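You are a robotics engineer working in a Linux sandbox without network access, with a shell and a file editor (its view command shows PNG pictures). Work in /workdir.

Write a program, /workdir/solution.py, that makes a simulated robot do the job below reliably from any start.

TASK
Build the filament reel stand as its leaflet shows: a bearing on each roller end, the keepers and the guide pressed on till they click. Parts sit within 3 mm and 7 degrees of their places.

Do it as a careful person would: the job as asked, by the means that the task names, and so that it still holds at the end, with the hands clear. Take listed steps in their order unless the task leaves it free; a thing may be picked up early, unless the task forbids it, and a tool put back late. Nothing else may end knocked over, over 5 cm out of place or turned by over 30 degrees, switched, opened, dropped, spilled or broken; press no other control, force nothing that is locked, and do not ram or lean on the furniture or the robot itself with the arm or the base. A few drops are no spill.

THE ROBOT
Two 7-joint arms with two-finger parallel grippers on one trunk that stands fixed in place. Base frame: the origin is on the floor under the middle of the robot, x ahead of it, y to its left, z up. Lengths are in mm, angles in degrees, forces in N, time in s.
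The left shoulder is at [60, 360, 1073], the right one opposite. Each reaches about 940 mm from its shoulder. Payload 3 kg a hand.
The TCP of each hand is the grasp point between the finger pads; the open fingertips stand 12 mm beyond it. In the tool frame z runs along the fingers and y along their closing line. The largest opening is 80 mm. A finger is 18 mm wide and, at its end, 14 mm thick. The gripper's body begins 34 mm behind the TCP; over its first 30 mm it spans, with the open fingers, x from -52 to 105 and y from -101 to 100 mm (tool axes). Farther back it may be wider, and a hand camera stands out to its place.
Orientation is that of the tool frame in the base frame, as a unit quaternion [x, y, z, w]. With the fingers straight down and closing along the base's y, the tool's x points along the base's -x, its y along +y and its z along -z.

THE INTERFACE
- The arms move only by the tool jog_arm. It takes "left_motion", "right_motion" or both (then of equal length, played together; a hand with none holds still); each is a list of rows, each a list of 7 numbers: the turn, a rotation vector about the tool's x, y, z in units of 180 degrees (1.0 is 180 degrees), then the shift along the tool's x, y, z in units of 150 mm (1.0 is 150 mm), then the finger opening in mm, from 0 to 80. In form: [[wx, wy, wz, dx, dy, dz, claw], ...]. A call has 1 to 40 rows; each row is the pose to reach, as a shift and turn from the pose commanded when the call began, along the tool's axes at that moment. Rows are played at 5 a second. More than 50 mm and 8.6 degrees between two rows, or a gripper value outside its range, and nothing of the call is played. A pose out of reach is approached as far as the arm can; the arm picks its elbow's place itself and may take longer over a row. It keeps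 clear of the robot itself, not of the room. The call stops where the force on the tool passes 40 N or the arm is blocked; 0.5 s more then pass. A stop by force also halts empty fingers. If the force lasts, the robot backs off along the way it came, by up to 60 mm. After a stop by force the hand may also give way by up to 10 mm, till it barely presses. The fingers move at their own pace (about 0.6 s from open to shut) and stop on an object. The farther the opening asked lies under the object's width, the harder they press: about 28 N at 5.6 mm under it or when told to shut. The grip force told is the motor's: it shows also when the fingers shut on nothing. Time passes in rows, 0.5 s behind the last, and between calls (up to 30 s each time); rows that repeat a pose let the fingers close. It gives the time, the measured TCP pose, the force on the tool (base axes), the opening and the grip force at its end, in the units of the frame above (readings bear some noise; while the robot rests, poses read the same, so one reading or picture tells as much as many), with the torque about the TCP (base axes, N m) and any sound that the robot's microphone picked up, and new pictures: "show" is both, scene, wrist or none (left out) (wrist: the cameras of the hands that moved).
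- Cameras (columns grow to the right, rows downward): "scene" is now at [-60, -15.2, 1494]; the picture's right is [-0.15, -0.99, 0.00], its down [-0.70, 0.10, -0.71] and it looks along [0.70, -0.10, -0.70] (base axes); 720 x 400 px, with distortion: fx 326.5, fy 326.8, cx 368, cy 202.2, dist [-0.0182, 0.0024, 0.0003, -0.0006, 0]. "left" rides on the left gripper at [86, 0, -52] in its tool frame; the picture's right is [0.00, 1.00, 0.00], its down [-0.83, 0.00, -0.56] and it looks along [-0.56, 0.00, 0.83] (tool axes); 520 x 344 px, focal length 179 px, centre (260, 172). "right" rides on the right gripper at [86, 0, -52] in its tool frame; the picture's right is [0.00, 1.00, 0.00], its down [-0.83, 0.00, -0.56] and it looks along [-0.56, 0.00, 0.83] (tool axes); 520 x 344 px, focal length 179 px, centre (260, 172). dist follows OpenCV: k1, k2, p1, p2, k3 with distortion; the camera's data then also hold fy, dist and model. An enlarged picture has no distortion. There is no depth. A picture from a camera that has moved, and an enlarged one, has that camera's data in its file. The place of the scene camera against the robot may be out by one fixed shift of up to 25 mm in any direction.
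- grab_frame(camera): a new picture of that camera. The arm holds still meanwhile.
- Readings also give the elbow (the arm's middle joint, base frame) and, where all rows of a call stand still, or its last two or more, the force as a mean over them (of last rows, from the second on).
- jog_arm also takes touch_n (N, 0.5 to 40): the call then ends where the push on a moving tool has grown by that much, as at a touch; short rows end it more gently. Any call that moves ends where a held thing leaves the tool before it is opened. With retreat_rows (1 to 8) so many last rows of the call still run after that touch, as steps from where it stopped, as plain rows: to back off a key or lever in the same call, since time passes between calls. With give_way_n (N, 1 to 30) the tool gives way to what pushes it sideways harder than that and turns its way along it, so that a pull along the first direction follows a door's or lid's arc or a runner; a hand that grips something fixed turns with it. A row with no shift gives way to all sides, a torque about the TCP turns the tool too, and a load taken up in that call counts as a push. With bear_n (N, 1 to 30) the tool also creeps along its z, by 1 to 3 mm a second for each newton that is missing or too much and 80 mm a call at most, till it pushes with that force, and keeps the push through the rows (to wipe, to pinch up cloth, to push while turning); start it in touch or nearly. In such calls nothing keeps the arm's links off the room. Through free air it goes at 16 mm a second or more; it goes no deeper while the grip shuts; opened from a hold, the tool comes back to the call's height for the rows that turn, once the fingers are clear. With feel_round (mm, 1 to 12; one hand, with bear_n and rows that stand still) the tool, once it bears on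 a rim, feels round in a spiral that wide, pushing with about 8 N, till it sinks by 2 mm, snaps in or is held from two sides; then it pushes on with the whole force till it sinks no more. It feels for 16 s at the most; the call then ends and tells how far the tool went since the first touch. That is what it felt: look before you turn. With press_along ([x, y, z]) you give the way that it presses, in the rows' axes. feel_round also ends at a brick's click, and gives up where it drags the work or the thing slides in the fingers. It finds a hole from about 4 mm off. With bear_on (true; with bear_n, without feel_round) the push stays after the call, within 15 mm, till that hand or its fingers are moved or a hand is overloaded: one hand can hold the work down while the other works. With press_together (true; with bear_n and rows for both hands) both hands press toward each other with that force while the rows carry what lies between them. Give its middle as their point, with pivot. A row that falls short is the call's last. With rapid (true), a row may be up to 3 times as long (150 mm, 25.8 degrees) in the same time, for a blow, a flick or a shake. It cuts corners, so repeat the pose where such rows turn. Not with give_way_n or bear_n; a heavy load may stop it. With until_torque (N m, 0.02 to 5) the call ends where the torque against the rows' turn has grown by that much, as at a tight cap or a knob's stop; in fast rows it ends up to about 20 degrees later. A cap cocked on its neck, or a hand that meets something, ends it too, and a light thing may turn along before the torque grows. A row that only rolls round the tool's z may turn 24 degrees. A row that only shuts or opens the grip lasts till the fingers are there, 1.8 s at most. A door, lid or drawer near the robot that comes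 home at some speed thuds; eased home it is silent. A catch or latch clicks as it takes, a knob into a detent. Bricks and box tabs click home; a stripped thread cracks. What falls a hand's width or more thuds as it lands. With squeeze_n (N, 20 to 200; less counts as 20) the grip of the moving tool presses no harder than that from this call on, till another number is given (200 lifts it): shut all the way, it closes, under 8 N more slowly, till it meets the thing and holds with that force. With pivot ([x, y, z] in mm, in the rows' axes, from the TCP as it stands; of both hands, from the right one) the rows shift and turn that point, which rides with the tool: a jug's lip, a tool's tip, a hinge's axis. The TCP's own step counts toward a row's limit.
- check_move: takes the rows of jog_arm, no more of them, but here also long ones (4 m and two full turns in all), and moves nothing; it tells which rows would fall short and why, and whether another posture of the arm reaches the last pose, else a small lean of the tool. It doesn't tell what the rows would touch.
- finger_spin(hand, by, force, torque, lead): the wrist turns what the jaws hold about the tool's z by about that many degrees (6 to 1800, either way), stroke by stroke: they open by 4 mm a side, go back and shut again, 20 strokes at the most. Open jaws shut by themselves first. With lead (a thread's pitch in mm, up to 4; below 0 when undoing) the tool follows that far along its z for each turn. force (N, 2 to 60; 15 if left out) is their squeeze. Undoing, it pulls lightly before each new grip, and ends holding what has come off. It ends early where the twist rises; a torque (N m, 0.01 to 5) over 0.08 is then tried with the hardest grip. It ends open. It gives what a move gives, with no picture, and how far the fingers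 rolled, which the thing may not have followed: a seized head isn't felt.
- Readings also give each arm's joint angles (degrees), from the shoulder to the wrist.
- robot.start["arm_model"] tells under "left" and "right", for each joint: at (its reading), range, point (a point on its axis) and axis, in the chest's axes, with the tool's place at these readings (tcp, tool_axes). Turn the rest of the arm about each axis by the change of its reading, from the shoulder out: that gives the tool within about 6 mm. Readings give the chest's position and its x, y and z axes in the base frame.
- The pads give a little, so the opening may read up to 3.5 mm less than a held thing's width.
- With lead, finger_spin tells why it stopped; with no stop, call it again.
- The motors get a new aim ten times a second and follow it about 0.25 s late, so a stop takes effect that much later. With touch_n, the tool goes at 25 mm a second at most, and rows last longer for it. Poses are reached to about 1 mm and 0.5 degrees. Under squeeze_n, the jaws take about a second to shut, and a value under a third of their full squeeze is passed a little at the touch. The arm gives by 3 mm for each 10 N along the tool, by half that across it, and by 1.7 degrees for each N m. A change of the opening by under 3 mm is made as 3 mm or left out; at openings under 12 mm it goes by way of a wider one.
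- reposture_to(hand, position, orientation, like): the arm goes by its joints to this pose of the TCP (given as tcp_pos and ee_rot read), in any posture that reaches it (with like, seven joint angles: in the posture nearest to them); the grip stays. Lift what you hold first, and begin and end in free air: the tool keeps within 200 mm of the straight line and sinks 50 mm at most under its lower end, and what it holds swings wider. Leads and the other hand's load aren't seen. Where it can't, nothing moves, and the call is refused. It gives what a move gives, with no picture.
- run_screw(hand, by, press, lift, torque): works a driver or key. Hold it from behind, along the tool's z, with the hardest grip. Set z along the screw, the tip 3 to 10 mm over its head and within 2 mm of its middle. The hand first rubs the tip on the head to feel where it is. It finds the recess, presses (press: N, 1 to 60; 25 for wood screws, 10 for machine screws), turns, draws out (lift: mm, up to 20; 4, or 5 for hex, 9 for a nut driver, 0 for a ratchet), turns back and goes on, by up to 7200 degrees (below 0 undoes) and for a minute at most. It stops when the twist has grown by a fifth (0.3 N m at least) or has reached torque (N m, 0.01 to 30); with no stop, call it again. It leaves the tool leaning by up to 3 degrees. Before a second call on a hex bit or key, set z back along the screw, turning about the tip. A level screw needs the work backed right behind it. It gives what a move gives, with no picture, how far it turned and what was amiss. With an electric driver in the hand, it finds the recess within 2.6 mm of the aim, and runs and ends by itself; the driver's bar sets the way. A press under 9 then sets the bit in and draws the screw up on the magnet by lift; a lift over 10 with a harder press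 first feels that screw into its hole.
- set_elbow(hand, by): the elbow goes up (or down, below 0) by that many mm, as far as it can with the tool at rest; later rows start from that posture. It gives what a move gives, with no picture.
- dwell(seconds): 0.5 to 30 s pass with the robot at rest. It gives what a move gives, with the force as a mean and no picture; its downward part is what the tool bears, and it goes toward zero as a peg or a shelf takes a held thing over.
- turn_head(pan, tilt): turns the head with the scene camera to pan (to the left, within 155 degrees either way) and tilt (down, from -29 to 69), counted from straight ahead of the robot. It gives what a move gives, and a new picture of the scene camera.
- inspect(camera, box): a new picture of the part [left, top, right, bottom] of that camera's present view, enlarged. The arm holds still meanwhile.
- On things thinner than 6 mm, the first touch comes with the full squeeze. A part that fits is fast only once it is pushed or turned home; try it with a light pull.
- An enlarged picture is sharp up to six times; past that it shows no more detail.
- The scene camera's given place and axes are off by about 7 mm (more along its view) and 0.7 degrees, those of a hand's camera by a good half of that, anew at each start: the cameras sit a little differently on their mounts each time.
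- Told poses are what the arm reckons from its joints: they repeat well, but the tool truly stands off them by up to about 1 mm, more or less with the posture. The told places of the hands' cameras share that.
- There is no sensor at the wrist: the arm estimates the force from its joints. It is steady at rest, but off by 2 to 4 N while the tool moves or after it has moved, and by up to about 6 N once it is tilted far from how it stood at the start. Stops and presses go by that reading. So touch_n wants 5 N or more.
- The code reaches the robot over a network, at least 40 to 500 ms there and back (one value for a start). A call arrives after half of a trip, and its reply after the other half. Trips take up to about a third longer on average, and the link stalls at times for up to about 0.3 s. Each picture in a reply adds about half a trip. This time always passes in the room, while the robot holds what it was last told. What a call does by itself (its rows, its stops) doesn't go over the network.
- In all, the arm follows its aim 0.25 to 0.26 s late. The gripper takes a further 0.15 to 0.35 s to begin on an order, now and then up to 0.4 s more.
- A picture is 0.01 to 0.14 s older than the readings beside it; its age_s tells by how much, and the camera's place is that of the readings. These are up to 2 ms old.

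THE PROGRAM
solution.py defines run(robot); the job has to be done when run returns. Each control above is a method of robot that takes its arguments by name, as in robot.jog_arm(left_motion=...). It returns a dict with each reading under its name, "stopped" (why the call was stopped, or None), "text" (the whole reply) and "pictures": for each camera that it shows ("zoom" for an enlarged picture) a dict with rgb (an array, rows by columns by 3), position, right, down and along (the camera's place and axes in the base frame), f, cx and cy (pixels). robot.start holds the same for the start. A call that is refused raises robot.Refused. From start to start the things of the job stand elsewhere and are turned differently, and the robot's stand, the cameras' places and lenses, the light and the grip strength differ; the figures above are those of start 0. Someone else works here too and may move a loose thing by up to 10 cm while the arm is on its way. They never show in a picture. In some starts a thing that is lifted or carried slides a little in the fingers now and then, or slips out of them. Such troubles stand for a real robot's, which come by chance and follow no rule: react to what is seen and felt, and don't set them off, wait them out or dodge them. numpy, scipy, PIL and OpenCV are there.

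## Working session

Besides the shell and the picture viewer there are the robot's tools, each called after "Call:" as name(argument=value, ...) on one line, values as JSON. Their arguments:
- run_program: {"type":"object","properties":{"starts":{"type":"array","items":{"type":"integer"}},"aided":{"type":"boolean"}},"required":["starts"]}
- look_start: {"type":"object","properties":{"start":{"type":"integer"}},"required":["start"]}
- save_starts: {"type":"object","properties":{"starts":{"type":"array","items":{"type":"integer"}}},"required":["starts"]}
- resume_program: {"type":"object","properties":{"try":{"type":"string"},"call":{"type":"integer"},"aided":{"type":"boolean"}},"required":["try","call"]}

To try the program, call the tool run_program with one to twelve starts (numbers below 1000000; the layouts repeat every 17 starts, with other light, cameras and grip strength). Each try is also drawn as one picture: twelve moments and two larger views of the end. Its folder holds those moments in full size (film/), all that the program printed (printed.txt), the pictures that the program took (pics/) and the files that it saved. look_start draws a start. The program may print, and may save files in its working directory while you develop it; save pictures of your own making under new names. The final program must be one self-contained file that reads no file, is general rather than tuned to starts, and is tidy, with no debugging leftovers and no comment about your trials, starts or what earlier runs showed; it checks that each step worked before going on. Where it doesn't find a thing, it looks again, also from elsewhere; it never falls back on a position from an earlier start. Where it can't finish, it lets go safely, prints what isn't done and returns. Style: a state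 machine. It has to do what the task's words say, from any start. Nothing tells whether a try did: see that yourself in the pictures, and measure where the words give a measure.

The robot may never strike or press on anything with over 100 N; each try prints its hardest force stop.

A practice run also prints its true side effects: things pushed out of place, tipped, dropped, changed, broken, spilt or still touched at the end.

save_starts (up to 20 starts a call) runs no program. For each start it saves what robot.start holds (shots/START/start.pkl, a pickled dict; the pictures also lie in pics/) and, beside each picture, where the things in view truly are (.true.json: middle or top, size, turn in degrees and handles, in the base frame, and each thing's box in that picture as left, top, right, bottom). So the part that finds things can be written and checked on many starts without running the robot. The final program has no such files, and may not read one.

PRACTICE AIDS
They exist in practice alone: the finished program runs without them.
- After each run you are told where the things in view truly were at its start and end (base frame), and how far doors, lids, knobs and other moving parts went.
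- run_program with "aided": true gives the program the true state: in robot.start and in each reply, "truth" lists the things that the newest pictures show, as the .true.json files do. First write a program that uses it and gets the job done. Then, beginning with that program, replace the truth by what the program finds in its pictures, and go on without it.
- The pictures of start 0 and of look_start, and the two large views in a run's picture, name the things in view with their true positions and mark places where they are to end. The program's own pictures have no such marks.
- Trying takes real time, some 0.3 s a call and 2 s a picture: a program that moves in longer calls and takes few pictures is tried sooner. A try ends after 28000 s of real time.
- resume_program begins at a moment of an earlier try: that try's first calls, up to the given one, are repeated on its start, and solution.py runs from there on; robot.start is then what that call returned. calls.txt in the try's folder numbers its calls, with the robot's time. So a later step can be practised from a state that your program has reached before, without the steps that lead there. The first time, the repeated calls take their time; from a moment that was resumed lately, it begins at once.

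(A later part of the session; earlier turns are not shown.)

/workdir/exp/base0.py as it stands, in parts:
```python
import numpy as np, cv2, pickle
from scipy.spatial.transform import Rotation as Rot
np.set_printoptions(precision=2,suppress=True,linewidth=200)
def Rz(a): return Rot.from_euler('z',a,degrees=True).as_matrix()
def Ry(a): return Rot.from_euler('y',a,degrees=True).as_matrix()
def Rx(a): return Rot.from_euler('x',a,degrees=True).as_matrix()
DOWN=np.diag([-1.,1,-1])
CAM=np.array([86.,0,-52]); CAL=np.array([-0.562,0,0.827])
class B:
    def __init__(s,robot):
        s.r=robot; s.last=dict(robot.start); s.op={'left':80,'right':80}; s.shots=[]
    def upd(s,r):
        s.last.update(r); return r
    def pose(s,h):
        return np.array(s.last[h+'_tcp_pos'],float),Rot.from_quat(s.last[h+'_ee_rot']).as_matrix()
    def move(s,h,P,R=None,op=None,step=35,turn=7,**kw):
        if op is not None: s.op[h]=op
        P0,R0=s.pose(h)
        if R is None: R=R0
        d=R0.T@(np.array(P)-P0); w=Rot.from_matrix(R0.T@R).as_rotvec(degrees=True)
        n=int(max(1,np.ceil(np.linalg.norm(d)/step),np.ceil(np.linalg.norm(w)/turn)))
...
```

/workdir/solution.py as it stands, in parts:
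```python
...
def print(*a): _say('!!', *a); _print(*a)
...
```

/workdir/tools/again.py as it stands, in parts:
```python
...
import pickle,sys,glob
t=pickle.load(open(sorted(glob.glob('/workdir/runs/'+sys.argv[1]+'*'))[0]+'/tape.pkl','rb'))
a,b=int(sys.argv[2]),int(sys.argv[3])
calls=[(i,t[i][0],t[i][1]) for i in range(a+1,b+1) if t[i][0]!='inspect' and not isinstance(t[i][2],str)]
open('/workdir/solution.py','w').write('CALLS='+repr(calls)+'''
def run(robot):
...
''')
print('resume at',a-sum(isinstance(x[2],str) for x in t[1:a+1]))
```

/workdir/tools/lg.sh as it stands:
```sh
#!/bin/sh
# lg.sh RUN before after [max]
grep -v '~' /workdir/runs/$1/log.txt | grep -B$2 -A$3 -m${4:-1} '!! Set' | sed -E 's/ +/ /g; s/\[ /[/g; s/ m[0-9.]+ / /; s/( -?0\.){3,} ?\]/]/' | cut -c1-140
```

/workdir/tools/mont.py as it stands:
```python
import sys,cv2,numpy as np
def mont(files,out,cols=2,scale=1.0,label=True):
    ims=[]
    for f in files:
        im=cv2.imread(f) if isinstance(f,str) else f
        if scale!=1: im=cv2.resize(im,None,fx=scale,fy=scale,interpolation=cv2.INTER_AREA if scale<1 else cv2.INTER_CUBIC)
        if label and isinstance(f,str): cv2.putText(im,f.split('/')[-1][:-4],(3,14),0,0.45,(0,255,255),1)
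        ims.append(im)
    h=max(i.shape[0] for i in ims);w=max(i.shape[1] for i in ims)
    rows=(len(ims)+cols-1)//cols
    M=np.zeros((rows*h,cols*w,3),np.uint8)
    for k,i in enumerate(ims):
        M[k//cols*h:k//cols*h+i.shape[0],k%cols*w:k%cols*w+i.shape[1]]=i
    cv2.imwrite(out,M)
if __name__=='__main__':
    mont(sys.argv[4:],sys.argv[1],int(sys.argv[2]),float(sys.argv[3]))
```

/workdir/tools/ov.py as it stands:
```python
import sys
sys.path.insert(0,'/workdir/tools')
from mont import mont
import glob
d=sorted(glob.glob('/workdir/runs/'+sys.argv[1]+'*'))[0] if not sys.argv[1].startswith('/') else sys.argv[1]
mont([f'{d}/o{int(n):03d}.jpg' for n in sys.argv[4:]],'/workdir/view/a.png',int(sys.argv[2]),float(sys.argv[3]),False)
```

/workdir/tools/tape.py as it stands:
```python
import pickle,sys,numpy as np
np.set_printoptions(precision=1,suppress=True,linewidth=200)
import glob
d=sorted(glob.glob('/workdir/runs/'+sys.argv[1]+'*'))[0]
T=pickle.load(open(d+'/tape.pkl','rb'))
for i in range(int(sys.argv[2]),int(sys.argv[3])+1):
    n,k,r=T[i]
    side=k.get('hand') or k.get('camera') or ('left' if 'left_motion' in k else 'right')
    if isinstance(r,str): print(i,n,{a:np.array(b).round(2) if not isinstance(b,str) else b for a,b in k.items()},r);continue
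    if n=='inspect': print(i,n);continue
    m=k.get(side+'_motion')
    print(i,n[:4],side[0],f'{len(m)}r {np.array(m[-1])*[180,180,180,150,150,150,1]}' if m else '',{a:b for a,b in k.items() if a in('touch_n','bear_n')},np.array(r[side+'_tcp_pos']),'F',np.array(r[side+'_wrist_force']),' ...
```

Call:
run_program(starts=[120,121,122,123,124,125,126,127,128,129,130,131])

```text
start 120: the program ran to its end; ended at 657 s after 457 calls; force stops 0; side effects: none; picture: runs/042_start120/film.png
truly, at the start (base frame, mm): reel stand base middle [703.0, -63.0, 751.0], turned 94.0 degrees; side cheek middle [833.0, -103.0, 764.0], turned -89.0 degrees; side cheek middle [634.0, -271.0, 764.0], turned -10.0 degrees; reel roller middle [745.0, 179.0, 770.0], turned -92.0 degrees; black-sealed bearing middle [578.0, 182.0, 761.0], turned -92.0 degrees; black-sealed bearing middle [575.0, 118.0, 761.0], turned -92.0 degrees; reel roller middle [742.0, 109.0, 770.0], turned -92.0 degrees; black-sealed bearing middle [633.0, 180.0, 761.0], turned -92.0 degrees; black-sealed bearing middle [630.0, 116.0, 761.0], turned -92.0 degrees; guide post middle [774.0, -379.0, 767.0], turned 164.0 degrees; bearing keeper middle [656.0, -343.0, 761.0], turned 0.0 degrees; bearing keeper middle [655.0, -391.0, 761.0], turned 0.0 degrees; filament guide middle [778.0, -298.0, 754.0], turned -61.0 degrees; roller parts board middle [681.0, 146.0, 752.0], turned -92.0 degrees; keeper board middle [656.0, -368.0, 750.0], turned -90.0 degrees; sun gear middle [827.0, 408.0, 780.0], turned -90.0 degrees
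truly, at the end (base frame, mm): reel stand base middle [696.0, -94.0, 751.0], turned 1.0 degrees; side cheek middle [680.0, -142.0, 771.0], turned -179.0 degrees; side cheek middle [679.0, -46.0, 771.0], turned 1.0 degrees; reel roller middle [624.0, -96.0, 774.0], turned -180.0 degrees; black-sealed bearing middle [735.0, -144.0, 773.0], turned -179.0 degrees; black-sealed bearing middle [625.0, -146.0, 773.0], turned 1.0 degrees; reel roller middle [734.0, -94.0, 774.0], turned 0.0 degrees; black-sealed bearing middle [734.0, -43.0, 773.0], turned -179.0 degrees; black-sealed bearing middle [624.0, -45.0, 774.0], turned 1.0 degrees; guide post middle [785.0, -93.0, 775.0], turned 91.0 degrees; bearing keeper middle [680.0, -144.0, 789.0], turned -179.0 degrees; bearing keeper middle [679.0, -45.0, 789.0], turned 1.0 degrees; filament guide middle [785.0, -93.0, 808.0], turned -180.0 degrees
Setback: the bearing left the left hand
The stand is built.
real 936s cpu 49s

start 121: the program ran to its end; ended at 762 s after 535 calls; force stops 0; side effects: none; picture: runs/042_start121/film.png
truly, at the start (base frame, mm): reel stand base middle [702.0, -87.0, 751.0], turned 58.0 degrees; side cheek middle [873.0, -123.0, 764.0], turned -106.0 degrees; side cheek middle [672.0, -255.0, 764.0], turned 4.0 degrees; reel roller middle [826.0, 189.0, 770.0], turned -81.0 degrees; black-sealed bearing middle [661.0, 161.0, 761.0], turned -81.0 degrees; black-sealed bearing middle [671.0, 97.0, 761.0], turned -81.0 degrees; reel roller middle [837.0, 120.0, 770.0], turned -81.0 degrees; black-sealed bearing middle [716.0, 169.0, 761.0], turned -81.0 degrees; black-sealed bearing middle [725.0, 106.0, 761.0], turned -81.0 degrees; guide post middle [567.0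, -44.0, 767.0], turned 179.0 degrees; bearing keeper middle [645.0, -337.0, 761.0], turned -12.0 degrees; bearing keeper middle [636.0, -384.0, 761.0], turned -12.0 degrees; filament guide middle [768.0, -337.0, 754.0], turned 28.0 degrees; keeper board middle [640.0, -363.0, 750.0], turned -102.0 degrees; roller parts board middle [770.0, 145.0, 752.0], turned -81.0 degrees; sun gear middle [827.0, 408.0, 780.0], turned -90.0 degrees
truly, at the end (base frame, mm): reel stand base middle [694.0, -115.0, 751.0], turned 1.0 degrees; side cheek middle [678.0, -163.0, 771.0], turned -179.0 degrees; side cheek middle [676.0, -67.0, 772.0], turned 1.0 degrees; reel roller middle [732.0, -112.0, 774.0], turned -179.0 degrees; black-sealed bearing middle [623.0, -166.0, 773.0], turned -179.0 degrees; black-sealed bearing middle [621.0, -64.0, 773.0], turned 2.0 degrees; reel roller middle [622.0, -115.0, 774.0], turned -179.0 degrees; black-sealed bearing middle [731.0, -63.0, 774.0], turned -173.0 degrees; black-sealed bearing middle [733.0, -164.0, 773.0], turned -179.0 degrees; guide post middle [570.0, -47.0, 767.0], turned 178.0 degrees; bearing keeper middle [678.0, -164.0, 789.0], turned -179.0 degrees; bearing keeper middle [636.0, -384.0, 761.0], turned -12.0 degrees; filament guide middle [768.0, -337.0, 754.0], turned 28.0 degrees
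Setback: no part was felt
Setback: the fingers met something beside the stand
Setback: the fingers met something beside the stand
Setback: the fingers met something beside the stand
Setback: the fingers met something beside the stand
Setback: the fingers met something beside the stand
Setback: the fingers met something beside the stand
Setback: the fingers met something beside the stand
Setback: the fingers met something beside the stand
Setback: the fingers met something beside the stand
Setback: the fingers met something beside the stand
Setback: the fingers met something beside the stand
Setback: the fingers met something beside the stand
Setback: the fingers met something beside the stand
Setback: the fingers met something beside the stand
Not done, still to be fitted: 1 x keeper, 1 x post, 1 x guide
real 986s cpu 43s

start 122: the program ran to its end; ended at 647 s after 413 calls; force stops 0; side effects: none; picture: runs/042_start122/film.png
truly, at the start (base frame, mm): reel stand base middle [654.0, -179.0, 751.0], turned -54.0 degrees; side cheek middle [878.0, -158.0, 764.0], turned -112.0 degrees; side cheek middle [622.0, -348.0, 764.0], turned 16.0 degrees; reel roller middle [755.0, 90.0, 770.0], turned -93.0 degrees; black-sealed bearing middle [588.0, 95.0, 761.0], turned -93.0 degrees; black-sealed bearing middle [585.0, 31.0, 761.0], turned -93.0 degrees; reel roller middle [752.0, 20.0, 770.0], turned -93.0 degrees; black-sealed bearing middle [643.0, 92.0, 761.0], turned -93.0 degrees; black-sealed bearing middle [640.0, 28.0, 761.0], turned -93.0 degrees; guide post middle [866.0, -287.0, 767.0], turned 113.0 degrees; bearing keeper middle [680.0, -425.0, 761.0], turned 7.0 degrees; bearing keeper middle [685.0, -472.0, 761.0],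 turned 7.0 degrees; filament guide middle [815.0, -522.0, 754.0], turned -115.0 degrees; roller parts board middle [691.0, 58.0, 752.0], turned -93.0 degrees; keeper board middle [683.0, -450.0, 750.0], turned -83.0 degrees
truly, at the end (base frame, mm): reel stand base middle [652.0, -131.0, 751.0], turned -1.0 degrees; side cheek middle [637.0, -83.0, 771.0], turned -1.0 degrees; side cheek middle [635.0, -179.0, 772.0], turned 179.0 degrees; reel roller middle [691.0, -133.0, 774.0], turned 179.0 degrees; black-sealed bearing middle [582.0, -79.0, 774.0], turned -1.0 degrees; black-sealed bearing middle [690.0, -183.0, 774.0], turned 180.0 degrees; reel roller middle [581.0, -131.0, 774.0], turned -1.0 degrees; black-sealed bearing middle [692.0, -82.0, 774.0], turned 179.0 degrees; black-sealed bearing middle [580.0, -181.0, 774.0], turned -1.0 degrees; guide post middle [742.0, -133.0, 775.0], turned 89.0 degrees; bearing keeper middle [635.0, -181.0, 789.0], turned 179.0 degrees; bearing keeper middle [637.0, -81.0, 789.0], turned -1.0 degrees; filament guide middle [742.0, -133.0, 808.0], turned -1.0 degrees
The stand is built.
real 889s cpu 31s

start 123: the program ran to its end; ended at 555 s after 408 calls; force stops 0; side effects: none; picture: runs/042_start123/film.png
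truly, at the start (base frame, mm): reel stand base middle [670.0, -64.0, 751.0], turned -116.0 degrees; side cheek middle [877.0, -93.0, 764.0], turned -109.0 degrees; side cheek middle [753.0, -285.0, 764.0], turned -2.0 degrees; reel roller middle [813.0, 196.0, 770.0], turned -88.0 degrees; black-sealed bearing middle [646.0, 188.0, 761.0], turned -88.0 degrees; black-sealed bearing middle [648.0, 124.0, 761.0], turned -88.0 degrees; reel roller middle [815.0, 126.0, 770.0], turned -88.0 degrees; black-sealed bearing middle [701.0, 190.0, 761.0], turned -88.0 degrees; black-sealed bearing middle [703.0, 126.0, 761.0], turned -88.0 degrees; guide post middle [779.0, -249.0, 767.0], turned 125.0 degrees; bearing keeper middle [689.0, -367.0, 761.0], turned 18.0 degrees; bearing keeper middle [703.0, -413.0, 761.0], turned 18.0 degrees; filament guide middle [898.0, -272.0, 754.0], turned 20.0 degrees; keeper board middle [696.0, -392.0, 750.0], turned -72.0 degrees; roller parts board middle [752.0, 159.0, 752.0], turned -88.0 degrees
truly, at the end (base frame, mm): reel stand base middle [659.0, -61.0, 751.0], turned -179.0 degrees; side cheek middle [677.0, -109.0, 771.0], turned -179.0 degrees; side cheek middle [676.0, -12.0, 771.0], turned 1.0 degrees; reel roller middle [731.0, -61.0, 774.0], turned -179.0 degrees; black-sealed bearing middle [731.0, -9.0, 773.0], turned -179.0 degrees; black-sealed bearing middle [621.0, -11.0, 773.0], turned 1.0 degrees; reel roller middle [621.0, -62.0, 774.0], turned -179.0 degrees; black-sealed bearing middle [732.0, -111.0, 773.0], turned -179.0 degrees; black-sealed bearing middle [622.0, -112.0, 774.0], turned -179.0 degrees; guide post middle [571.0, -62.0, 775.0], turned 91.0 degrees; bearing keeper middle [677.0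, -110.0, 789.0], turned -179.0 degrees; bearing keeper middle [676.0, -11.0, 789.0], turned 1.0 degrees; filament guide middle [571.0, -62.0, 808.0], turned -179.0 degrees
The stand is built.
real 835s cpu 34s

start 124: the program ran to its end; ended at 561 s after 402 calls; force stops 0; side effects: none; picture: runs/042_start124/film.png
truly, at the start (base frame, mm): reel stand base middle [655.0, -211.0, 751.0], turned 104.0 degrees; side cheek middle [870.0, -236.0, 764.0], turned -110.0 degrees; side cheek middle [713.0, -382.0, 764.0], turned -10.0 degrees; reel roller middle [774.0, 105.0, 770.0], turned -61.0 degrees; black-sealed bearing middle [630.0, 21.0, 761.0], turned -61.0 degrees; black-sealed bearing middle [661.0, -35.0, 761.0], turned -61.0 degrees; reel roller middle [808.0, 44.0, 770.0], turned -61.0 degrees; black-sealed bearing middle [678.0, 48.0, 761.0], turned -61.0 degrees; black-sealed bearing middle [709.0, -8.0, 761.0], turned -61.0 degrees; guide post middle [826.0, -124.0, 767.0], turned 134.0 degrees; bearing keeper middle [692.0, -451.0, 761.0], turned 8.0 degrees; bearing keeper middle [699.0, -499.0, 761.0], turned 8.0 degrees; filament guide middle [770.0, -143.0, 754.0], turned -78.0 degrees; roller parts board middle [737.0, 44.0, 752.0], turned -61.0 degrees; keeper board middle [696.0, -477.0, 750.0], turned -82.0 degrees; sun gear middle [827.0, 308.0, 780.0], turned -90.0 degrees
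truly, at the end (base frame, mm): reel stand base middle [650.0, -184.0, 751.0], turned 1.0 degrees; side cheek middle [635.0, -233.0, 771.0], turned -179.0 degrees; side cheek middle [633.0, -136.0, 771.0], turned 1.0 degrees; reel roller middle [689.0, -184.0, 774.0], turned -179.0 degrees; black-sealed bearing middle [578.0, -135.0, 773.0], turned 1.0 degrees; black-sealed bearing middle [688.0, -134.0, 773.0], turned 1.0 degrees; reel roller middle [579.0, -186.0, 774.0], turned 1.0 degrees; black-sealed bearing middle [579.0, -236.0, 773.0], turned -179.0 degrees; black-sealed bearing middle [690.0, -234.0, 774.0], turned -179.0 degrees; guide post middle [740.0, -182.0, 775.0], turned 91.0 degrees; bearing keeper middle [635.0, -234.0, 789.0], turned -179.0 degrees; bearing keeper middle [633.0, -135.0, 789.0], turned 1.0 degrees; filament guide middle [740.0, -182.0, 808.0], turned 1.0 degrees
The stand is built.
real 844s cpu 34s

start 125: the program ran to its end; ended at 622 s after 408 calls; force stops 0; side effects: none; picture: runs/042_start125/film.png
truly, at the start (base frame, mm): reel stand base middle [656.0, -101.0, 751.0], turned 168.0 degrees; side cheek middle [826.0, -116.0, 764.0], turned -78.0 degrees; side cheek middle [639.0, -262.0, 764.0], turned 0.0 degrees; reel roller middle [733.0, 180.0, 770.0], turned -64.0 degrees; black-sealed bearing middle [584.0, 103.0, 761.0], turned -64.0 degrees; black-sealed bearing middle [613.0, 45.0, 761.0], turned -64.0 degrees; reel roller middle [764.0, 117.0, 770.0], turned -64.0 degrees; black-sealed bearing middle [634.0, 127.0, 761.0], turned -64.0 degrees; black-sealed bearing middle [662.0, 70.0, 761.0], turned -64.0 degrees; guide post middle [696.0, -455.0, 767.0], turned -97.0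 degrees; bearing keeper middle [772.0, -329.0, 761.0], turned -14.0 degrees; bearing keeper middle [760.0, -376.0, 761.0], turned -14.0 degrees; filament guide middle [805.0, -234.0, 754.0], turned -14.0 degrees; roller parts board middle [693.0, 121.0, 752.0], turned -64.0 degrees; keeper board middle [766.0, -354.0, 750.0], turned -104.0 degrees; sun gear middle [827.0, 408.0, 780.0], turned -90.0 degrees
truly, at the end (base frame, mm): reel stand base middle [683.0, -94.0, 751.0], turned -180.0 degrees; side cheek middle [700.0, -46.0, 771.0], turned 0.0 degrees; side cheek middle [701.0, -142.0, 772.0], turned -180.0 degrees; reel roller middle [755.0, -95.0, 774.0], turned 0.0 degrees; black-sealed bearing middle [755.0, -44.0, 773.0], turned 0.0 degrees; black-sealed bearing middle [755.0, -145.0, 773.0], turned -180.0 degrees; reel roller middle [645.0, -95.0, 774.0], turned 0.0 degrees; black-sealed bearing middle [645.0, -44.0, 773.0], turned -180.0 degrees; black-sealed bearing middle [645.0, -146.0, 773.0], turned -178.0 degrees; guide post middle [594.0, -94.0, 775.0], turned 0.0 degrees; bearing keeper middle [701.0, -144.0, 789.0], turned -180.0 degrees; bearing keeper middle [700.0, -44.0, 789.0], turned 0.0 degrees; filament guide middle [594.0, -94.0, 808.0], turned -180.0 degrees
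Setback: the post left the right hand
The stand is built.
real 864s cpu 33s

start 126: the program ran to its end; ended at 838 s after 588 calls; force stops 0; side effects: none; picture: runs/042_start126/film.png
truly, at the start (base frame, mm): reel stand base middle [677.0, -79.0, 751.0], turned -50.0 degrees; side cheek middle [859.0, -158.0, 764.0], turned -79.0 degrees; side cheek middle [725.0, -272.0, 764.0], turned -5.0 degrees; reel roller middle [755.0, 178.0, 770.0], turned -97.0 degrees; black-sealed bearing middle [588.0, 195.0, 761.0], turned -97.0 degrees; black-sealed bearing middle [581.0, 131.0, 761.0], turned -97.0 degrees; reel roller middle [746.0, 108.0, 770.0], turned -97.0 degrees; black-sealed bearing middle [643.0, 188.0, 761.0], turned -97.0 degrees; black-sealed bearing middle [635.0, 125.0, 761.0], turned -97.0 degrees; guide post middle [874.0, -391.0, 767.0], turned -108.0 degrees; bearing keeper middle [677.0, -326.0, 761.0], turned -5.0 degrees; bearing keeper middle [673.0, -374.0, 761.0], turned -5.0 degrees; filament guide middle [783.0, -492.0, 754.0], turned 72.0 degrees; keeper board middle [675.0, -352.0, 750.0], turned -95.0 degrees; roller parts board middle [689.0, 150.0, 752.0], turned -97.0 degrees
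truly, at the end (base frame, mm): reel stand base middle [628.0, -153.0, 751.0], turned 1.0 degrees; side cheek middle [611.0, -105.0, 771.0], turned 1.0 degrees; side cheek middle [613.0, -201.0, 772.0], turned -179.0 degrees; reel roller middle [667.0, -153.0, 774.0], turned 1.0 degrees; black-sealed bearing middle [557.0, -205.0, 773.0], turned 179.0 degrees; black-sealed bearing middle [666.0, -102.0, 773.0], turned 1.0 degrees; reel roller middle [557.0, -155.0, 774.0], turned -179.0 degrees; black-sealed bearing middle [556.0, -103.0, 773.0], turned 1.0 degrees; black-sealed bearing middle [667.0, -203.0, 773.0], turned -177.0 degrees; guide post middle [718.0, -151.0, 775.0], turned 91.0 degrees; bearing keeper middle [613.0, -203.0, 789.0], turned -179.0 degrees; bearing keeper middle [611.0, -103.0, 789.0], turned 1.0 degrees; filament guide middle [718.0, -151.0, 808.0], turned -179.0 degrees
Setback: the bearing does not sit in its place
Setback: the bearing does not sit in its place
The stand is built.
real 1165s cpu 75s

start 127: the program ran to its end; ended at 625 s after 392 calls; force stops 0; side effects: none; picture: runs/042_start127/film.png
truly, at the start (base frame, mm): reel stand base middle [661.0, -119.0, 751.0], turned -169.0 degrees; side cheek middle [829.0, -79.0, 764.0], turned -68.0 degrees; side cheek middle [724.0, -261.0, 764.0], turned -18.0 degrees; reel roller middle [747.0, 180.0, 770.0], turned -91.0 degrees; black-sealed bearing middle [580.0, 179.0, 761.0], turned -91.0 degrees; black-sealed bearing middle [579.0, 115.0, 761.0], turned -91.0 degrees; reel roller middle [746.0, 110.0, 770.0], turned -91.0 degrees; black-sealed bearing middle [635.0, 178.0, 761.0], turned -91.0 degrees; black-sealed bearing middle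 [634.0, 114.0, 761.0], turned -91.0 degrees; guide post middle [862.0, -247.0, 767.0], turned -151.0 degrees; bearing keeper middle [767.0, -352.0, 761.0], turned 2.0 degrees; bearing keeper middle [768.0, -400.0, 761.0], turned 2.0 degrees; filament guide middle [836.0, -291.0, 754.0], turned -153.0 degrees; keeper board middle [767.0, -378.0, 750.0], turned -88.0 degrees; roller parts board middle [684.0, 146.0, 752.0], turned -91.0 degrees
truly, at the end (base frame, mm): reel stand base middle [661.0, -118.0, 751.0], turned -170.0 degrees; side cheek middle [669.0, -68.0, 771.0], turned 10.0 degrees; side cheek middle [686.0, -162.0, 771.0], turned -170.0 degrees; reel roller middle [732.0, -106.0, 774.0], turned -169.0 degrees; black-sealed bearing middle [614.0, -75.0, 773.0], turned 10.0 degrees; black-sealed bearing middle [633.0, -175.0, 773.0], turned -169.0 degrees; reel roller middle [623.0, -126.0, 774.0], turned -169.0 degrees; black-sealed bearing middle [722.0, -55.0, 773.0], turned -169.0 degrees; black-sealed bearing middle [741.0, -155.0, 774.0], turned -169.0 degrees; guide post middle [573.0, -134.0, 775.0], turned -170.0 degrees; bearing keeper middle [686.0, -164.0, 789.0], turned -169.0 degrees; bearing keeper middle [668.0, -66.0, 789.0], turned 10.0 degrees; filament guide middle [573.0, -134.0, 808.0], turned -170.0 degrees
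The stand is built.
real 862s cpu 28s

start 128: the program ran to its end; ended at 710 s after 405 calls; force stops 0; side effects: none; picture: runs/042_start128/film.png
truly, at the start (base frame, mm): reel stand base middle [649.0, -92.0, 751.0], turned -89.0 degrees; side cheek middle [750.0, -59.0, 764.0], turned -87.0 degrees; side cheek middle [738.0, -257.0, 764.0], turned -6.0 degrees; reel roller middle [812.0, 161.0, 770.0], turned -91.0 degrees; black-sealed bearing middle [645.0, 160.0, 761.0], turned -91.0 degrees; black-sealed bearing middle [644.0, 96.0, 761.0], turned -91.0 degrees; reel roller middle [811.0, 91.0, 770.0], turned -91.0 degrees; black-sealed bearing middle [700.0, 159.0, 761.0], turned -91.0 degrees; black-sealed bearing middle [699.0, 95.0, 761.0], turned -91.0 degrees; guide post middle [554.0, -118.0, 767.0], turned -154.0 degrees; bearing keeper middle [665.0, -325.0, 761.0], turned 7.0 degrees; bearing keeper middle [671.0, -372.0, 761.0], turned 7.0 degrees; filament guide middle [797.0, -196.0, 754.0], turned -74.0 degrees; roller parts board middle [750.0, 126.0, 752.0], turned -91.0 degrees; keeper board middle [668.0, -350.0, 750.0], turned -83.0 degrees; sun gear middle [827.0, 408.0, 780.0], turned -90.0 degrees
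truly, at the end (base frame, mm): reel stand base middle [682.0, -80.0, 751.0], turned -179.0 degrees; side cheek middle [700.0, -127.0, 771.0], turned -179.0 degrees; side cheek middle [698.0, -31.0, 771.0], turned 1.0 degrees; reel roller middle [644.0, -81.0, 774.0], turned 1.0 degrees; black-sealed bearing middle [643.0, -30.0, 773.0], turned -178.0 degrees; black-sealed bearing middle [753.0, -28.0, 773.0], turned 1.0 degrees; reel roller middle [754.0, -79.0, 774.0], turned 1.0 degrees; black-sealed bearing middle [645.0, -131.0, 773.0], turned -179.0 degrees; black-sealed bearing middle [755.0, -129.0, 773.0], turned 1.0 degrees; guide post middle [593.0, -81.0, 775.0], turned 91.0 degrees; bearing keeper middle [700.0, -129.0, 789.0], turned -179.0 degrees; bearing keeper middle [698.0, -30.0, 789.0], turned 1.0 degrees; filament guide middle [593.0, -81.0, 808.0], turned 1.0 degrees
The stand is built.
real 941s cpu 50s

start 129: the program ran to its end; ended at 625 s after 410 calls; force stops 0; side effects: none; picture: runs/042_start129/film.png
truly, at the start (base frame, mm): reel stand base middle [679.0, -118.0, 751.0], turned 27.0 degrees; side cheek middle [841.0, -89.0, 764.0], turned -96.0 degrees; side cheek middle [703.0, -260.0, 764.0], turned -7.0 degrees; reel roller middle [765.0, 190.0, 770.0], turned -86.0 degrees; black-sealed bearing middle [599.0, 175.0, 761.0], turned -86.0 degrees; black-sealed bearing middle [603.0, 111.0, 761.0], turned -86.0 degrees; reel roller middle [770.0, 120.0, 770.0], turned -86.0 degrees; black-sealed bearing middle [654.0, 179.0, 761.0], turned -86.0 degrees; black-sealed bearing middle [658.0, 115.0, 761.0], turned -86.0 degrees; guide post middle [797.0, -323.0, 767.0], turned -151.0 degrees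; bearing keeper middle [678.0, -317.0, 761.0], turned 6.0 degrees; bearing keeper middle [683.0, -365.0, 761.0], turned 6.0 degrees; filament guide middle [858.0, -239.0, 754.0], turned 143.0 degrees; roller parts board middle [706.0, 151.0, 752.0], turned -86.0 degrees; keeper board middle [681.0, -343.0, 750.0], turned -84.0 degrees
truly, at the end (base frame, mm): reel stand base middle [695.0, -96.0, 751.0], turned 1.0 degrees; side cheek middle [678.0, -48.0, 771.0], turned 1.0 degrees; side cheek middle [679.0, -144.0, 772.0], turned -179.0 degrees; reel roller middle [733.0, -97.0, 774.0], turned -179.0 degrees; black-sealed bearing middle [623.0, -46.0, 773.0], turned -179.0 degrees; black-sealed bearing middle [624.0, -148.0, 773.0], turned -180.0 degrees; reel roller middle [623.0, -97.0, 774.0], turned 0.0 degrees; black-sealed bearing middle [733.0, -46.0, 773.0], turned -180.0 degrees; black-sealed bearing middle [734.0, -147.0, 773.0], turned -179.0 degrees; guide post middle [784.0, -95.0, 775.0], turned 90.0 degrees; bearing keeper middle [679.0, -146.0, 789.0], turned -179.0 degrees; bearing keeper middle [678.0, -46.0, 789.0], turned 1.0 degrees; filament guide middle [784.0, -95.0, 808.0], turned -180.0 degrees
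The stand is built.
real 877s cpu 31s

start 130: the program ran to its end; ended at 703 s after 404 calls; force stops 0; side effects: none; picture: runs/042_start130/film.png
truly, at the start (base frame, mm): reel stand base middle [694.0, -91.0, 751.0], turned 2.0 degrees; side cheek middle [848.0, -116.0, 764.0], turned -85.0 degrees; side cheek middle [641.0, -216.0, 764.0], turned -11.0 degrees; reel roller middle [819.0, 183.0, 770.0], turned -95.0 degrees; black-sealed bearing middle [653.0, 195.0, 761.0], turned -95.0 degrees; black-sealed bearing middle [647.0, 131.0, 761.0], turned -95.0 degrees; reel roller middle [813.0, 113.0, 770.0], turned -95.0 degrees; black-sealed bearing middle [707.0, 190.0, 761.0], turned -95.0 degrees; black-sealed bearing middle [702.0, 126.0, 761.0], turned -95.0 degrees; guide post middle [555.0, -348.0, 767.0], turned -77.0 degrees; bearing keeper middle [739.0, -315.0, 761.0], turned -6.0 degrees; bearing keeper middle [734.0, -363.0, 761.0], turned -6.0 degrees; filament guide middle [769.0, -183.0, 754.0], turned 86.0 degrees; roller parts board middle [754.0, 154.0, 752.0], turned -95.0 degrees; keeper board middle [737.0, -341.0, 750.0], turned -96.0 degrees
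truly, at the end (base frame, mm): reel stand base middle [673.0, -78.0, 751.0], turned 1.0 degrees; side cheek middle [656.0, -30.0, 771.0], turned 1.0 degrees; side cheek middle [657.0, -126.0, 772.0], turned -179.0 degrees; reel roller middle [711.0, -78.0, 774.0], turned -179.0 degrees; black-sealed bearing middle [601.0, -28.0, 773.0], turned -179.0 degrees; black-sealed bearing middle [712.0, -128.0, 773.0], turned -177.0 degrees; reel roller middle [601.0, -80.0, 774.0], turned 1.0 degrees; black-sealed bearing middle [711.0, -26.0, 774.0], turned -177.0 degrees; black-sealed bearing middle [602.0, -130.0, 773.0], turned -177.0 degrees; guide post middle [763.0, -76.0, 775.0], turned 91.0 degrees; bearing keeper middle [657.0, -128.0, 789.0], turned -179.0 degrees; bearing keeper middle [656.0, -28.0, 789.0], turned 1.0 degrees; filament guide middle [763.0, -76.0, 808.0], turned 1.0 degrees
The stand is built.
real 938s cpu 31s

start 131: the program ran to its end; ended at 567 s after 407 calls; force stops 0; side effects: none; picture: runs/042_start131/film.png
truly, at the start (base frame, mm): reel stand base middle [720.0, -125.0, 751.0], turned -84.0 degrees; side cheek middle [829.0, -61.0, 764.0], turned -101.0 degrees; side cheek middle [628.0, -283.0, 764.0], turned -6.0 degrees; reel roller middle [768.0, 182.0, 770.0], turned -86.0 degrees; black-sealed bearing middle [602.0, 166.0, 761.0], turned -86.0 degrees; black-sealed bearing middle [607.0, 102.0, 761.0], turned -86.0 degrees; reel roller middle [774.0, 112.0, 770.0], turned -86.0 degrees; black-sealed bearing middle [657.0, 170.0, 761.0], turned -86.0 degrees; black-sealed bearing middle [662.0, 106.0, 761.0], turned -86.0 degrees; guide post middle [609.0, -190.0, 767.0], turned -127.0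 degrees; bearing keeper middle [677.0, -344.0, 761.0], turned -10.0 degrees; bearing keeper middle [669.0, -391.0, 761.0], turned -10.0 degrees; filament guide middle [801.0, -295.0, 754.0], turned 133.0 degrees; keeper board middle [672.0, -369.0, 750.0], turned -100.0 degrees; roller parts board middle [709.0, 142.0, 752.0], turned -86.0 degrees; sun gear middle [827.0, 408.0, 780.0], turned -90.0 degrees
truly, at the end (base frame, mm): reel stand base middle [659.0, -69.0, 751.0], turned -149.0 degrees; side cheek middle [699.0, -101.0, 771.0], turned -149.0 degrees; side cheek middle [649.0, -19.0, 771.0], turned 31.0 degrees; reel roller middle [627.0, -90.0, 774.0], turned -149.0 degrees; black-sealed bearing middle [601.0, -45.0, 774.0], turned -149.0 degrees; black-sealed bearing middle [695.0, 12.0, 773.0], turned 31.0 degrees; reel roller middle [721.0, -32.0, 774.0], turned -149.0 degrees; black-sealed bearing middle [747.0, -75.0, 773.0], turned -149.0 degrees; black-sealed bearing middle [653.0, -132.0, 773.0], turned -149.0 degrees; guide post middle [583.0, -115.0, 775.0], turned -59.0 degrees; bearing keeper middle [700.0, -103.0, 789.0], turned -149.0 degrees; bearing keeper middle [648.0, -17.0, 789.0], turned 32.0 degrees; filament guide middle [583.0, -115.0, 808.0], turned -148.0 degrees
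The stand is built.
real 832s cpu 38s
```

```bash
cd /workdir; grep -H VARIANT runs/042_*/log.txt | sed -E 's/runs.042_start//; s/.log.txt:/ /; s/VARIANT//' | sort -k3,3n -k4,4n | awk '{printf "%s %s v%s %.1f/%.1f %s%d | ", $1,$2,$3,$4,$5,substr($6,1,1),$7; if(NR%5==0) print ""}'; echo; tools/lg.sh 042_start121 12 8 2; tools/lg.sh 042_start126 12 5 2
```

```text
131 c192 v0 -3.6/-5.2 l55 | 129 c223 v0 -3.2/-1.9 l55 | 124 c182 v0 -2.6/-4.2 l55 | 121 c197 v0 -1.5/-2.7 l60 | 122 c279 v0 -1.4/-2.6 l60 | 
123 c229 v0 -1.4/2.1 r55 | 130 c272 v0 -0.2/-1.1 r55 | 127 c144 v0 0.8/-2.2 r55 | 128 c191 v0 1.2/-1.6 r55 | 120 c140 v0 1.3/-3.4 l55 | 
125 c271 v0 2.3/0.2 r60 | 126 c314 v0 99.0/99.0 l55 | 124 c236 v1 -3.7/-5.4 r55 | 127 c184 v1 -2.9/-4.1 r55 | 130 c147 v1 -1.9/-1.9 r55 | 
122 c147 v1 -0.9/-4.8 r55 | 125 c145 v1 -0.4/-1.2 r55 | 120 c211 v1 0.1/2.6 l55 | 131 c232 v1 0.5/-2.2 r50 | 128 c229 v1 0.7/-3.8 l60 | 
126 c405 v1 1.3/-1.8 l50 | 123 c271 v1 1.4/-2.3 r50 | 126 c146 v1 1.5/-4.1 r55 | 121 c237 v1 1.8/-1.0 r60 | 129 c277 v1 2.6/-0.5 r60 | 
124 c274 v2 -2.9/-1.5 r55 | 122 c187 v2 -1.9/-4.1 r55 | 126 c454 v2 -1.8/-1.1 l50 | 120 c265 v2 -1.5/-0.6 r55 | 129 c144 v2 -1.4/-2.0 l55 | 
128 c269 v2 -1.2/-1.7 r50 | 125 c182 v2 -0.2/-2.2 l60 | 127 c222 v2 -0.1/-1.8 l55 | 121 c291 v2 0.0/-1.7 r55 | 126 c185 v2 0.4/-2.2 l55 | 
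131 c270 v2 0.7/-1.9 r55 | 123 c137 v2 1.2/-0.3 l55 | 130 c184 v2 3.4/2.1 l55 | 131 c138 v3 -2.5/-4.1 l55 | 130 c220 v3 -1.2/-1.6 l55 | 
120 c323 v3 -1.1/-0.5 r50 | 124 c145 v3 -0.8/0.7 r55 | 125 c218 v3 -0.6/-1.7 l55 | 129 c183 v3 -0.4/-1.9 r55 | 123 c177 v3 -0.1/-1.3 l55 | 
127 c259 v3 0.4/-0.3 l55 | 128 c140 v3 2.1/-0.9 r60 | 121 c159 v3 2.9/0.4 l60 | 122 c240 v3 3.4/1.1 l55 | 126 c239 v3 99.0/99.0 l55 | 

c91 == fit t118
c94 load roller #97 s0.73 at[663.7 -147.4 836.3] d[-0.3 0.04 0.81 0. 0.11 0.02]
c94 stand #98 s0.68 at[692.6 -101.6 739.5] d[0.3 0.5 -0.54 0.04 0.06 -0.21]
c96 load roller #99 s0.79 at[673.7 -130.6 816. ] d[-0.04 0.02 0.04 -0. 0.02 -0. ]
c96 stand #100 s0.67 at[692.7 -101.4 739.6] d[0.28 0.1 -0.38 -0.03 0.08 0.13]
c98 touch -0.12 776.79
c102 stand #101 s0.64 at[692.5 -101.8 739.4] d[0. -0.23 -0.55 -0.02 0.13 0.08]
c102 sits roller #102 s0.81 at[663.1 -148.8 773.4] d[0.13 -0.64 0.33 0.09 0.14 -0.12]
c102 == choose t137
c102 == make_ready t137
c102 == take bearing right at[722. 101. 776.] lean55 cost4.1 seat[-55. -50.4 33.6] t137
c108 locate bearing #103 s0.61 at[723.1 107. 761.5] d[-0.49 1.78 0.01 -0.01 0. 3.99]
!! Setback: no part was felt
c111 == recover t155
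c116 == survey t162
c120 stand #104 s0.69 at[691.6 -101.9 739.9] d[-1.01 -0.31 -0.11 0.01 0.06 0.19]
c126 spot bearing 1.76 0.84 [724.75 104.65 760.83] [-0.02 -0.02 1. ]
c126 == choose t175
c126 == make_ready t175
c126 == take bearing left at[664. 95. 776.] lean60 cost5.2 seat[-55. 50.4 33.6] t175
c129 locate bearing #115 s0.61 at[672. 98. 761.5] d[2.5 0.89 0. 0. -0. -0.5 ]
--
c326 load keeper #188 s0.88 at[675.1 -160. 827.5] d[-0.68 -0.14 -0.19 0.01 0.09 0.04]
c326 stand #189 s0.67 at[674.9 -113.4 740. ] d[-1.44 -0.73 -0.03 -0.03 0. 0.06]
c328 load keeper #190 s0.93 at[675.4 -139.8 808. ] d[-0.02 0.01 -0.01 -0. 0.02 0.03]
c328 stand #191 s0.54 at[675.3 -113.1 740.3] d[0.31 0.25 0.26 0.07 -0.05 0.01]
c330 touch 1.07 803.94
c331 heard: snap
c331 pressed 802.44 True
c336 stand #192 s0.67 at[675. -113.9 739.9] d[0.3 -0.43 -0.07 -0.01 -0. 0.24]
c336 sits keeper #193 s0.94 at[676. -161.6 787.8] d[-0.05 0.22 -0.09 -0.01 0.06 -0.21]
c336 == choose t467
c336 == make_ready t467
c343 stand #194 s0.82 at[677.1 -113.8 739.6] d[2.11 -0.28 -0.36 -0.14 -0.02 0.07]
!! Setback: the fingers met something beside the stand
c344 == recover t482
c347 == survey t485
c352 stand #195 s0.67 at[675.9 -114.4 740. ] d[-1.13 -0.57 -0.05 0. 0.04 0.04]
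c352 == choose t491
c352 == make_ready t491
c357 stand #196 s0.79 at[677.2 -113.9 739.6] d[1.26 0.49 -0.4 -0.1 -0.04 -0.03]
!! Setback: the fingers met something beside the stand
c358 == recover t502
c227 load bearing #143 s0.57 at[686.5 -34.9 775. ] d[0.54 0.28]
c227 pin #144 s0.86 at[686.2 -45.4 774.5] d[0.1 -0.09 0.08]
c229 load bearing #145 s0.57 at[686.3 -42.6 775.5] d[-0.01 0.03]
c229 pin #146 s0.90 at[685.9 -45.3 774.8] d[0.31 -0.33 0.09]
c229 miss 0.0 [0.66 0.3 2.66] [0.97 -0.02 2.75]
c234 stand #147 s0.83 at[631.3 -97.1 741.3] d[0.66 -1.72 1.16 0.02 0.12 0.17]
c234 prot a #148 s0.19 at[687.3 -44.3 774.8] d[-0.51 0. 2.87]
c239 stand #149 s0.83 at[630.8 -96.7 741.1] d[0.58 -1.74 0.98 0.04 0.21 -0.25]
c239 prot b #150 s0.19 at[687.1 -43.6 774.6] d[-0.31 0. 3.64]
c239 VARIANT 3 99 99 left 55.0
c241 stand #151 s0.69 at[630.5 -96.1 741. ] d[0.31 -1.24 0.91 -0.12 0.04 -0.45]
c241 sits bearing #152 s0.23 at[686. -46.5 774.1] d[-0.4 0.23 -0.4 -0.09 -0.03 0.11]
!! Setback: the bearing does not sit in its place
c241 == recover t328
c246 == survey t334
c251 stand #153 s0.65 at[630.3 -96.9 740. ] d[-0.25 -1.85 0.04 0.04 0.01 -0.7 ]
c255 spot bearing 0.98 0.3 [638.67 128.06 747.07] [-1. -0.03 0.03]
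c261 spot bearing 0.0 0.4 [687.22 -43.82 776.97] [-0.99 -0.06 -0.13]
--
c302 load bearing #202 s0.67 at[686.7 -36.2 775.8] d[0. -0.21]
c302 pin #203 s0.84 at[686.6 -46.7 774.8] d[-0.37 -0.04 0.01]
c304 load bearing #204 s0.68 at[686.6 -44.4 775.1] d[0. -0.01]
c304 pin #205 s0.92 at[686.7 -46.6 775. ] d[0.24 0.1 0.08]
c304 miss 0.0 [0.08 -0.16 2.23] [0.32 -0.07 2.32]
c309 stand #206 s0.81 at[631.2 -98.3 741. ] d[0.32 -2.02 0.91 0.03 0.09 -0.04]
c309 prot a #207 s0.26 at[687.2 -58.8 774.5] d[-0.33 -0. -10.07]
c314 stand #208 s0.80 at[631. -97.4 741.1] d[0.46 -1.45 0.96 0.06 0.22 -0.37]
c314 prot b #209 s0.18 at[687.7 -45.4 774.6] d[-0.4 -0. 2.79]
c314 VARIANT 0 99 99 left 55.0
c316 stand #210 s0.75 at[630.8 -96.8 741.2] d[0.38 -1.05 1.12 -0.1 0.05 -0.57]
c316 sits bearing #211 s0.25 at[686.7 -47.7 774.4] d[-0.41 0.08 -0.34 -0.19 0.02 0.01]
!! Setback: the bearing does not sit in its place
c316 == recover t427
c321 == survey t433
c326 stand #212 s0.70 at[631. -97.7 740. ] d[0.04 -1.57 -0.05 0.03 0. -0.66]
c330 spot bearing 1.84 0.89 [689.47 -8.17 746.1 ] [-0.33 0.15 0.93]
c330 == choose t443
```

```bash
cd /workdir; python tools/tape.py 042_start121 340 346; python tools/tape.py 042_start121 356 358;  python tools/tape.py 042_start121 108 111; echo; python tools/tape.py 042_start126 226 234;  python tools/tape.py 042_start126 301 309; python tools/ov.py 042_start126 4 0.62 143 145 148 152 202 204 207 211
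```

```text
340 repo l  {} [618.1 -33.2 834. ] F [ 0.8 -1.1  1.2] w 60.0 0.0 j [ 34  38   0 102  23  33 -73] 
341 jog_ l 1r [ 0.  0.  0.  0.  0.  0. 80.] {} [618.2 -33.3 834.1] F [ 0.5 -1.5  0.9] w 80.0 0.0 j [ 34  38   0 102  23  33 -73] 
342 jog_ l 1r [ 0.   0.   0.   4.3  0.  16.1 80. ] {} [618.8 -33.6 817.9] F [ 1.  -3.1 -2. ] w 80.0 0.1 j [ 33  40   1 102  23  32 -74] 
343 inspect
344 jog_ l 8r [-0.  -0.1 -0.1  0.3  1.6 36.2 80. ] {'touch_n': 11} [618.7 -37.4 805.4] F [-0.5 -2.2 -0.1] w 80.0 0.0 j [ 33  42   1 100  23  31 -74] stopped in row 6 (left hand): the force on the tool changed 
345 jog_ r 1r [ 0.  0.  0.  0.  0.  0. 80.] {} [ 341.4 -360.3 1280.1] F [0.7 1.8 1.4] w 80.0 0.0 j [  0 -47   0 128   0  99   0] 
346 jog_ l 4r [  0.    0.    0.  -11.7  -0.3 -43.4  80. ] {} [619.  -36.8 849.3] F [-0.4 -1.6 -1.6] w 80.0 0.0 j [ 33  37   1 102  22  34 -72] 
356 jog_ l 1r [ 0.   0.   0.   4.3  0.  16.  80. ] {} [619.5 -35.5 818.1] F [-2.  -1.1 -0.6] w 80.0 0.0 j [ 34  40   0 101  23  32 -74] 
357 inspect
358 jog_ l 8r [-0.1 -0.1  0.1  2.1  0.9 35.8 80. ] {'touch_n': 11} [620.2 -39.  805.3] F [ 1.2 -2.9  0.6] w 80.0 0.0 j [ 33  42   1 100  23  32 -74] stopped in row 6 (left hand): the force on the tool changed 
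108 inspect
109 jog_ r 5r [  3.3  -0.   -2.3 -36.3  -0.7  27.4   0. ] {} [723.  102.7 797.6] F [ 0.4 -1.1  1.7] w 0.0 34.2 j [33 60 -1 75 95 31 60] 
110 jog_ r 4r [  0.    0.    0.  -11.5   0.    8.    0. ] {'touch_n': 11} [722.4 102.5 782.8] F [ 1.2 -2.8  1.5] w 0.0 33.5 j [33 62  0 73 96 31 60] 
111 jog_ r 9r [ 0.   0.   0.  -7.4  0.   5.2  0. ] {'touch_n': 7} [722.8 103.1 778.6] F [ 2.3 -1.   7.8] w 0.0 33.7 j [33 62  0 73 96 31 59] 

226 jog_ l 3r [-0.   0.  -0.   7.  -0.1 14.1 17. ] {} [686.9 -20.8 780.5] F [0.3 1.4 1.1] w 20.2 26.3 j [  25   52    3   87   54   37 -107] 
227 inspect
228 jog_ l 9r [-0.  -0.  -0.  -6.6 -0.3  5.  17. ] {} [686.5 -28.1 780.8] F [0.3 2.5 2. ] w 20.2 26.5 j [  26   53    3   86   54   37 -106] 
229 inspect
230 jog_ l 4r [ 0.   0.   0.  -0.6  0.   1.8 17. ] {} [686.7 -29.5 780.9] F [0.5 5.3 4.5] w 20.2 26.7 j [  26   53    3   86   54   37 -106] 
231 jog_ l 4r [ 0.   0.   0.   0.   0.   0.  29.5] {} [686.7 -30.1 779.4] F [-0.1  4.4  2.5] w 29.4 0.1 j [  26   53    3   86   53   37 -106] 
232 jog_ l 5r [ 0.   0.   0.   3.4  0.  -2.4 29.5] {} [686.6 -25.9 779.3] F [-1.1  1.7  2.1] w 29.4 0.0 j [  25   53    3   87   54   37 -107] 
233 jog_ l 2r [ 0.   0.   0.   4.6  0.4 -2.8 29.5] {'touch_n': 11} [686.9 -20.6 779.1] F [0.7 1.5 1.6] w 29.4 0.1 j [  25   52    3   87   54   37 -107] 
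234 inspect
301 jog_ l 3r [-0.   0.  -0.   6.6 -0.5 13.6 17. ] {} [687.5 -21.8 780.4] F [1.  2.6 2.1] w 20.2 24.0 j [  25   52    3   87   53   37 -107] 
302 inspect
303 jog_ l 10r [-0.   0.  -0.  -6.6  0.2  5.1 17. ] {} [687.6 -29.9 779.6] F [-0.5  2.2  0.9] w 20.2 24.0 j [  26   53    3   86   53   36 -106] 
304 inspect
305 jog_ l 2r [ 0.   0.   0.  -0.9  0.   0.6 17. ] {} [687.7 -30.2 779.7] F [-0.2  4.1  1. ] w 20.2 24.7 j [  26   53    3   86   53   36 -106] 
306 jog_ l 4r [ 0.   0.   0.   0.   0.   0.  29.5] {} [687.4 -31.  780.1] F [0.3 2.3 1.5] w 29.2 0.1 j [  26   53    3   86   53   37 -106] 
307 jog_ l 4r [ 0.   0.   0.   3.1  0.  -2.2 29.5] {} [687.6 -27.8 779.9] F [-0.7  2.   1.7] w 29.2 0.1 j [  26   53    3   86   53   37 -106] 
308 jog_ l 2r [ 0.  -0.  -0.   5.  -0.1 -2.3 29.5] {'touch_n': 11} [688.3 -21.5 778.9] F [0.3 1.3 2.2] w 29.2 0.1 j [  25   53    3   87   53   37 -107] 
309 inspect
```

View /workdir/view/a.png

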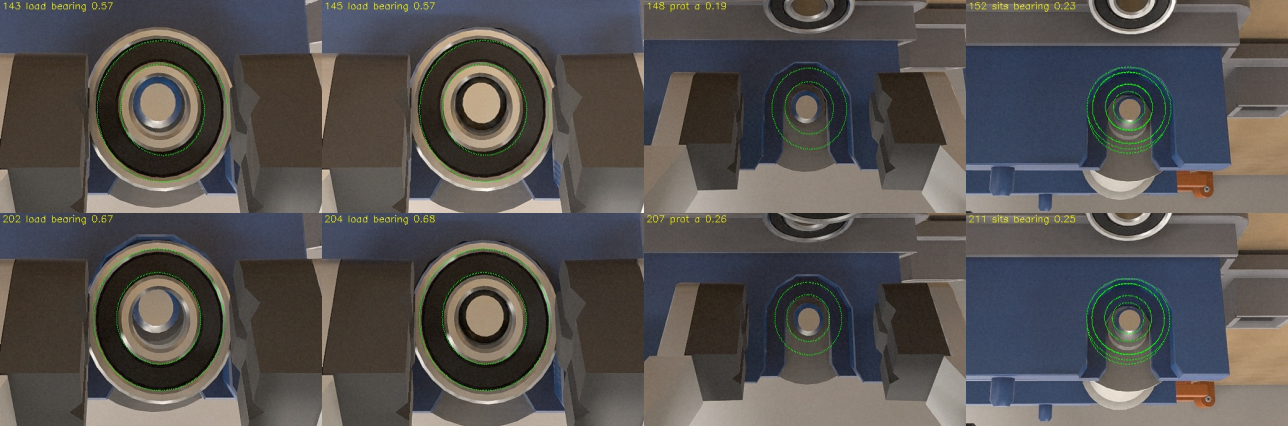

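```bash
cd /workdir; cat > tools/side.py <<'E'
"""side.py RUN from to x y z : repeats calls, with a zoomed scene picture of the point after each"""
import pickle,sys,glob
t=pickle.load(open(sorted(glob.glob('/workdir/runs/'+sys.argv[1]+'*'))[0]+'/tape.pkl','rb'))
a,b=int(sys.argv[2]),int(sys.argv[3])
calls=[(i,t[i][0],t[i][1]) for i in range(a+1,b+1) if t[i][0]!='inspect' and not isinstance(t[i][2],str)]
open('/workdir/solution.py','w').write('CALLS='+repr(calls)+'\nP='+repr(list(map(float,sys.argv[4:7])))+'''
import numpy as np, cv2
def run(robot):
    p=robot.grab_frame(camera='scene')['pictures']['scene']
    d=np.array(P)-p['position']; u=p['cx']+p['f']*(d@p['right'])/(d@p['along']); v=p['cy']+p['f']*(d@p['down'])/(d@p['along'])
    box=[int(u-60),int(v-33),int(u+60),int(v+34)]; ims=[]; last={}
    def shot(i):
        r=robot.inspect(camera='scene',box=box); im=r['pictures']['zoom']['rgb']; h,w=im.shape[:2]
        im=cv2.resize(im[h//2-60:h//2+60,w//2-60:w//2+60,::-1],None,fx=3,fy=3,interpolation=cv2.INTER_CUBIC); cv2.putText(im,str(i),(3,14),0,.5,(0,255,255)); ims.append(im)
        out=[]
        for t in r.get('truth',[]):
            v=(t['name'].split()[-1],tuple(t['centre']),t['yaw'])
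            if v not in last: last[v]=1;out.append(v)
        print(i,str(out).replace('.0','').replace("'",''))
    shot(0)
    for i,n,k in CALLS:
        getattr(robot,n)(**k); shot(i)
    while len(ims)%3: ims.append(0*ims[0])
    cv2.imwrite('side.png',np.vstack([np.hstack(ims[i:i+3]) for i in range(0,len(ims),3)]))
''')
print('resume at',a-sum(isinstance(x[2],str) for x in t[1:a+1]))
E
python tools/side.py 042_start126 302 308 687 -45 775
```

```text
resume at 302
```

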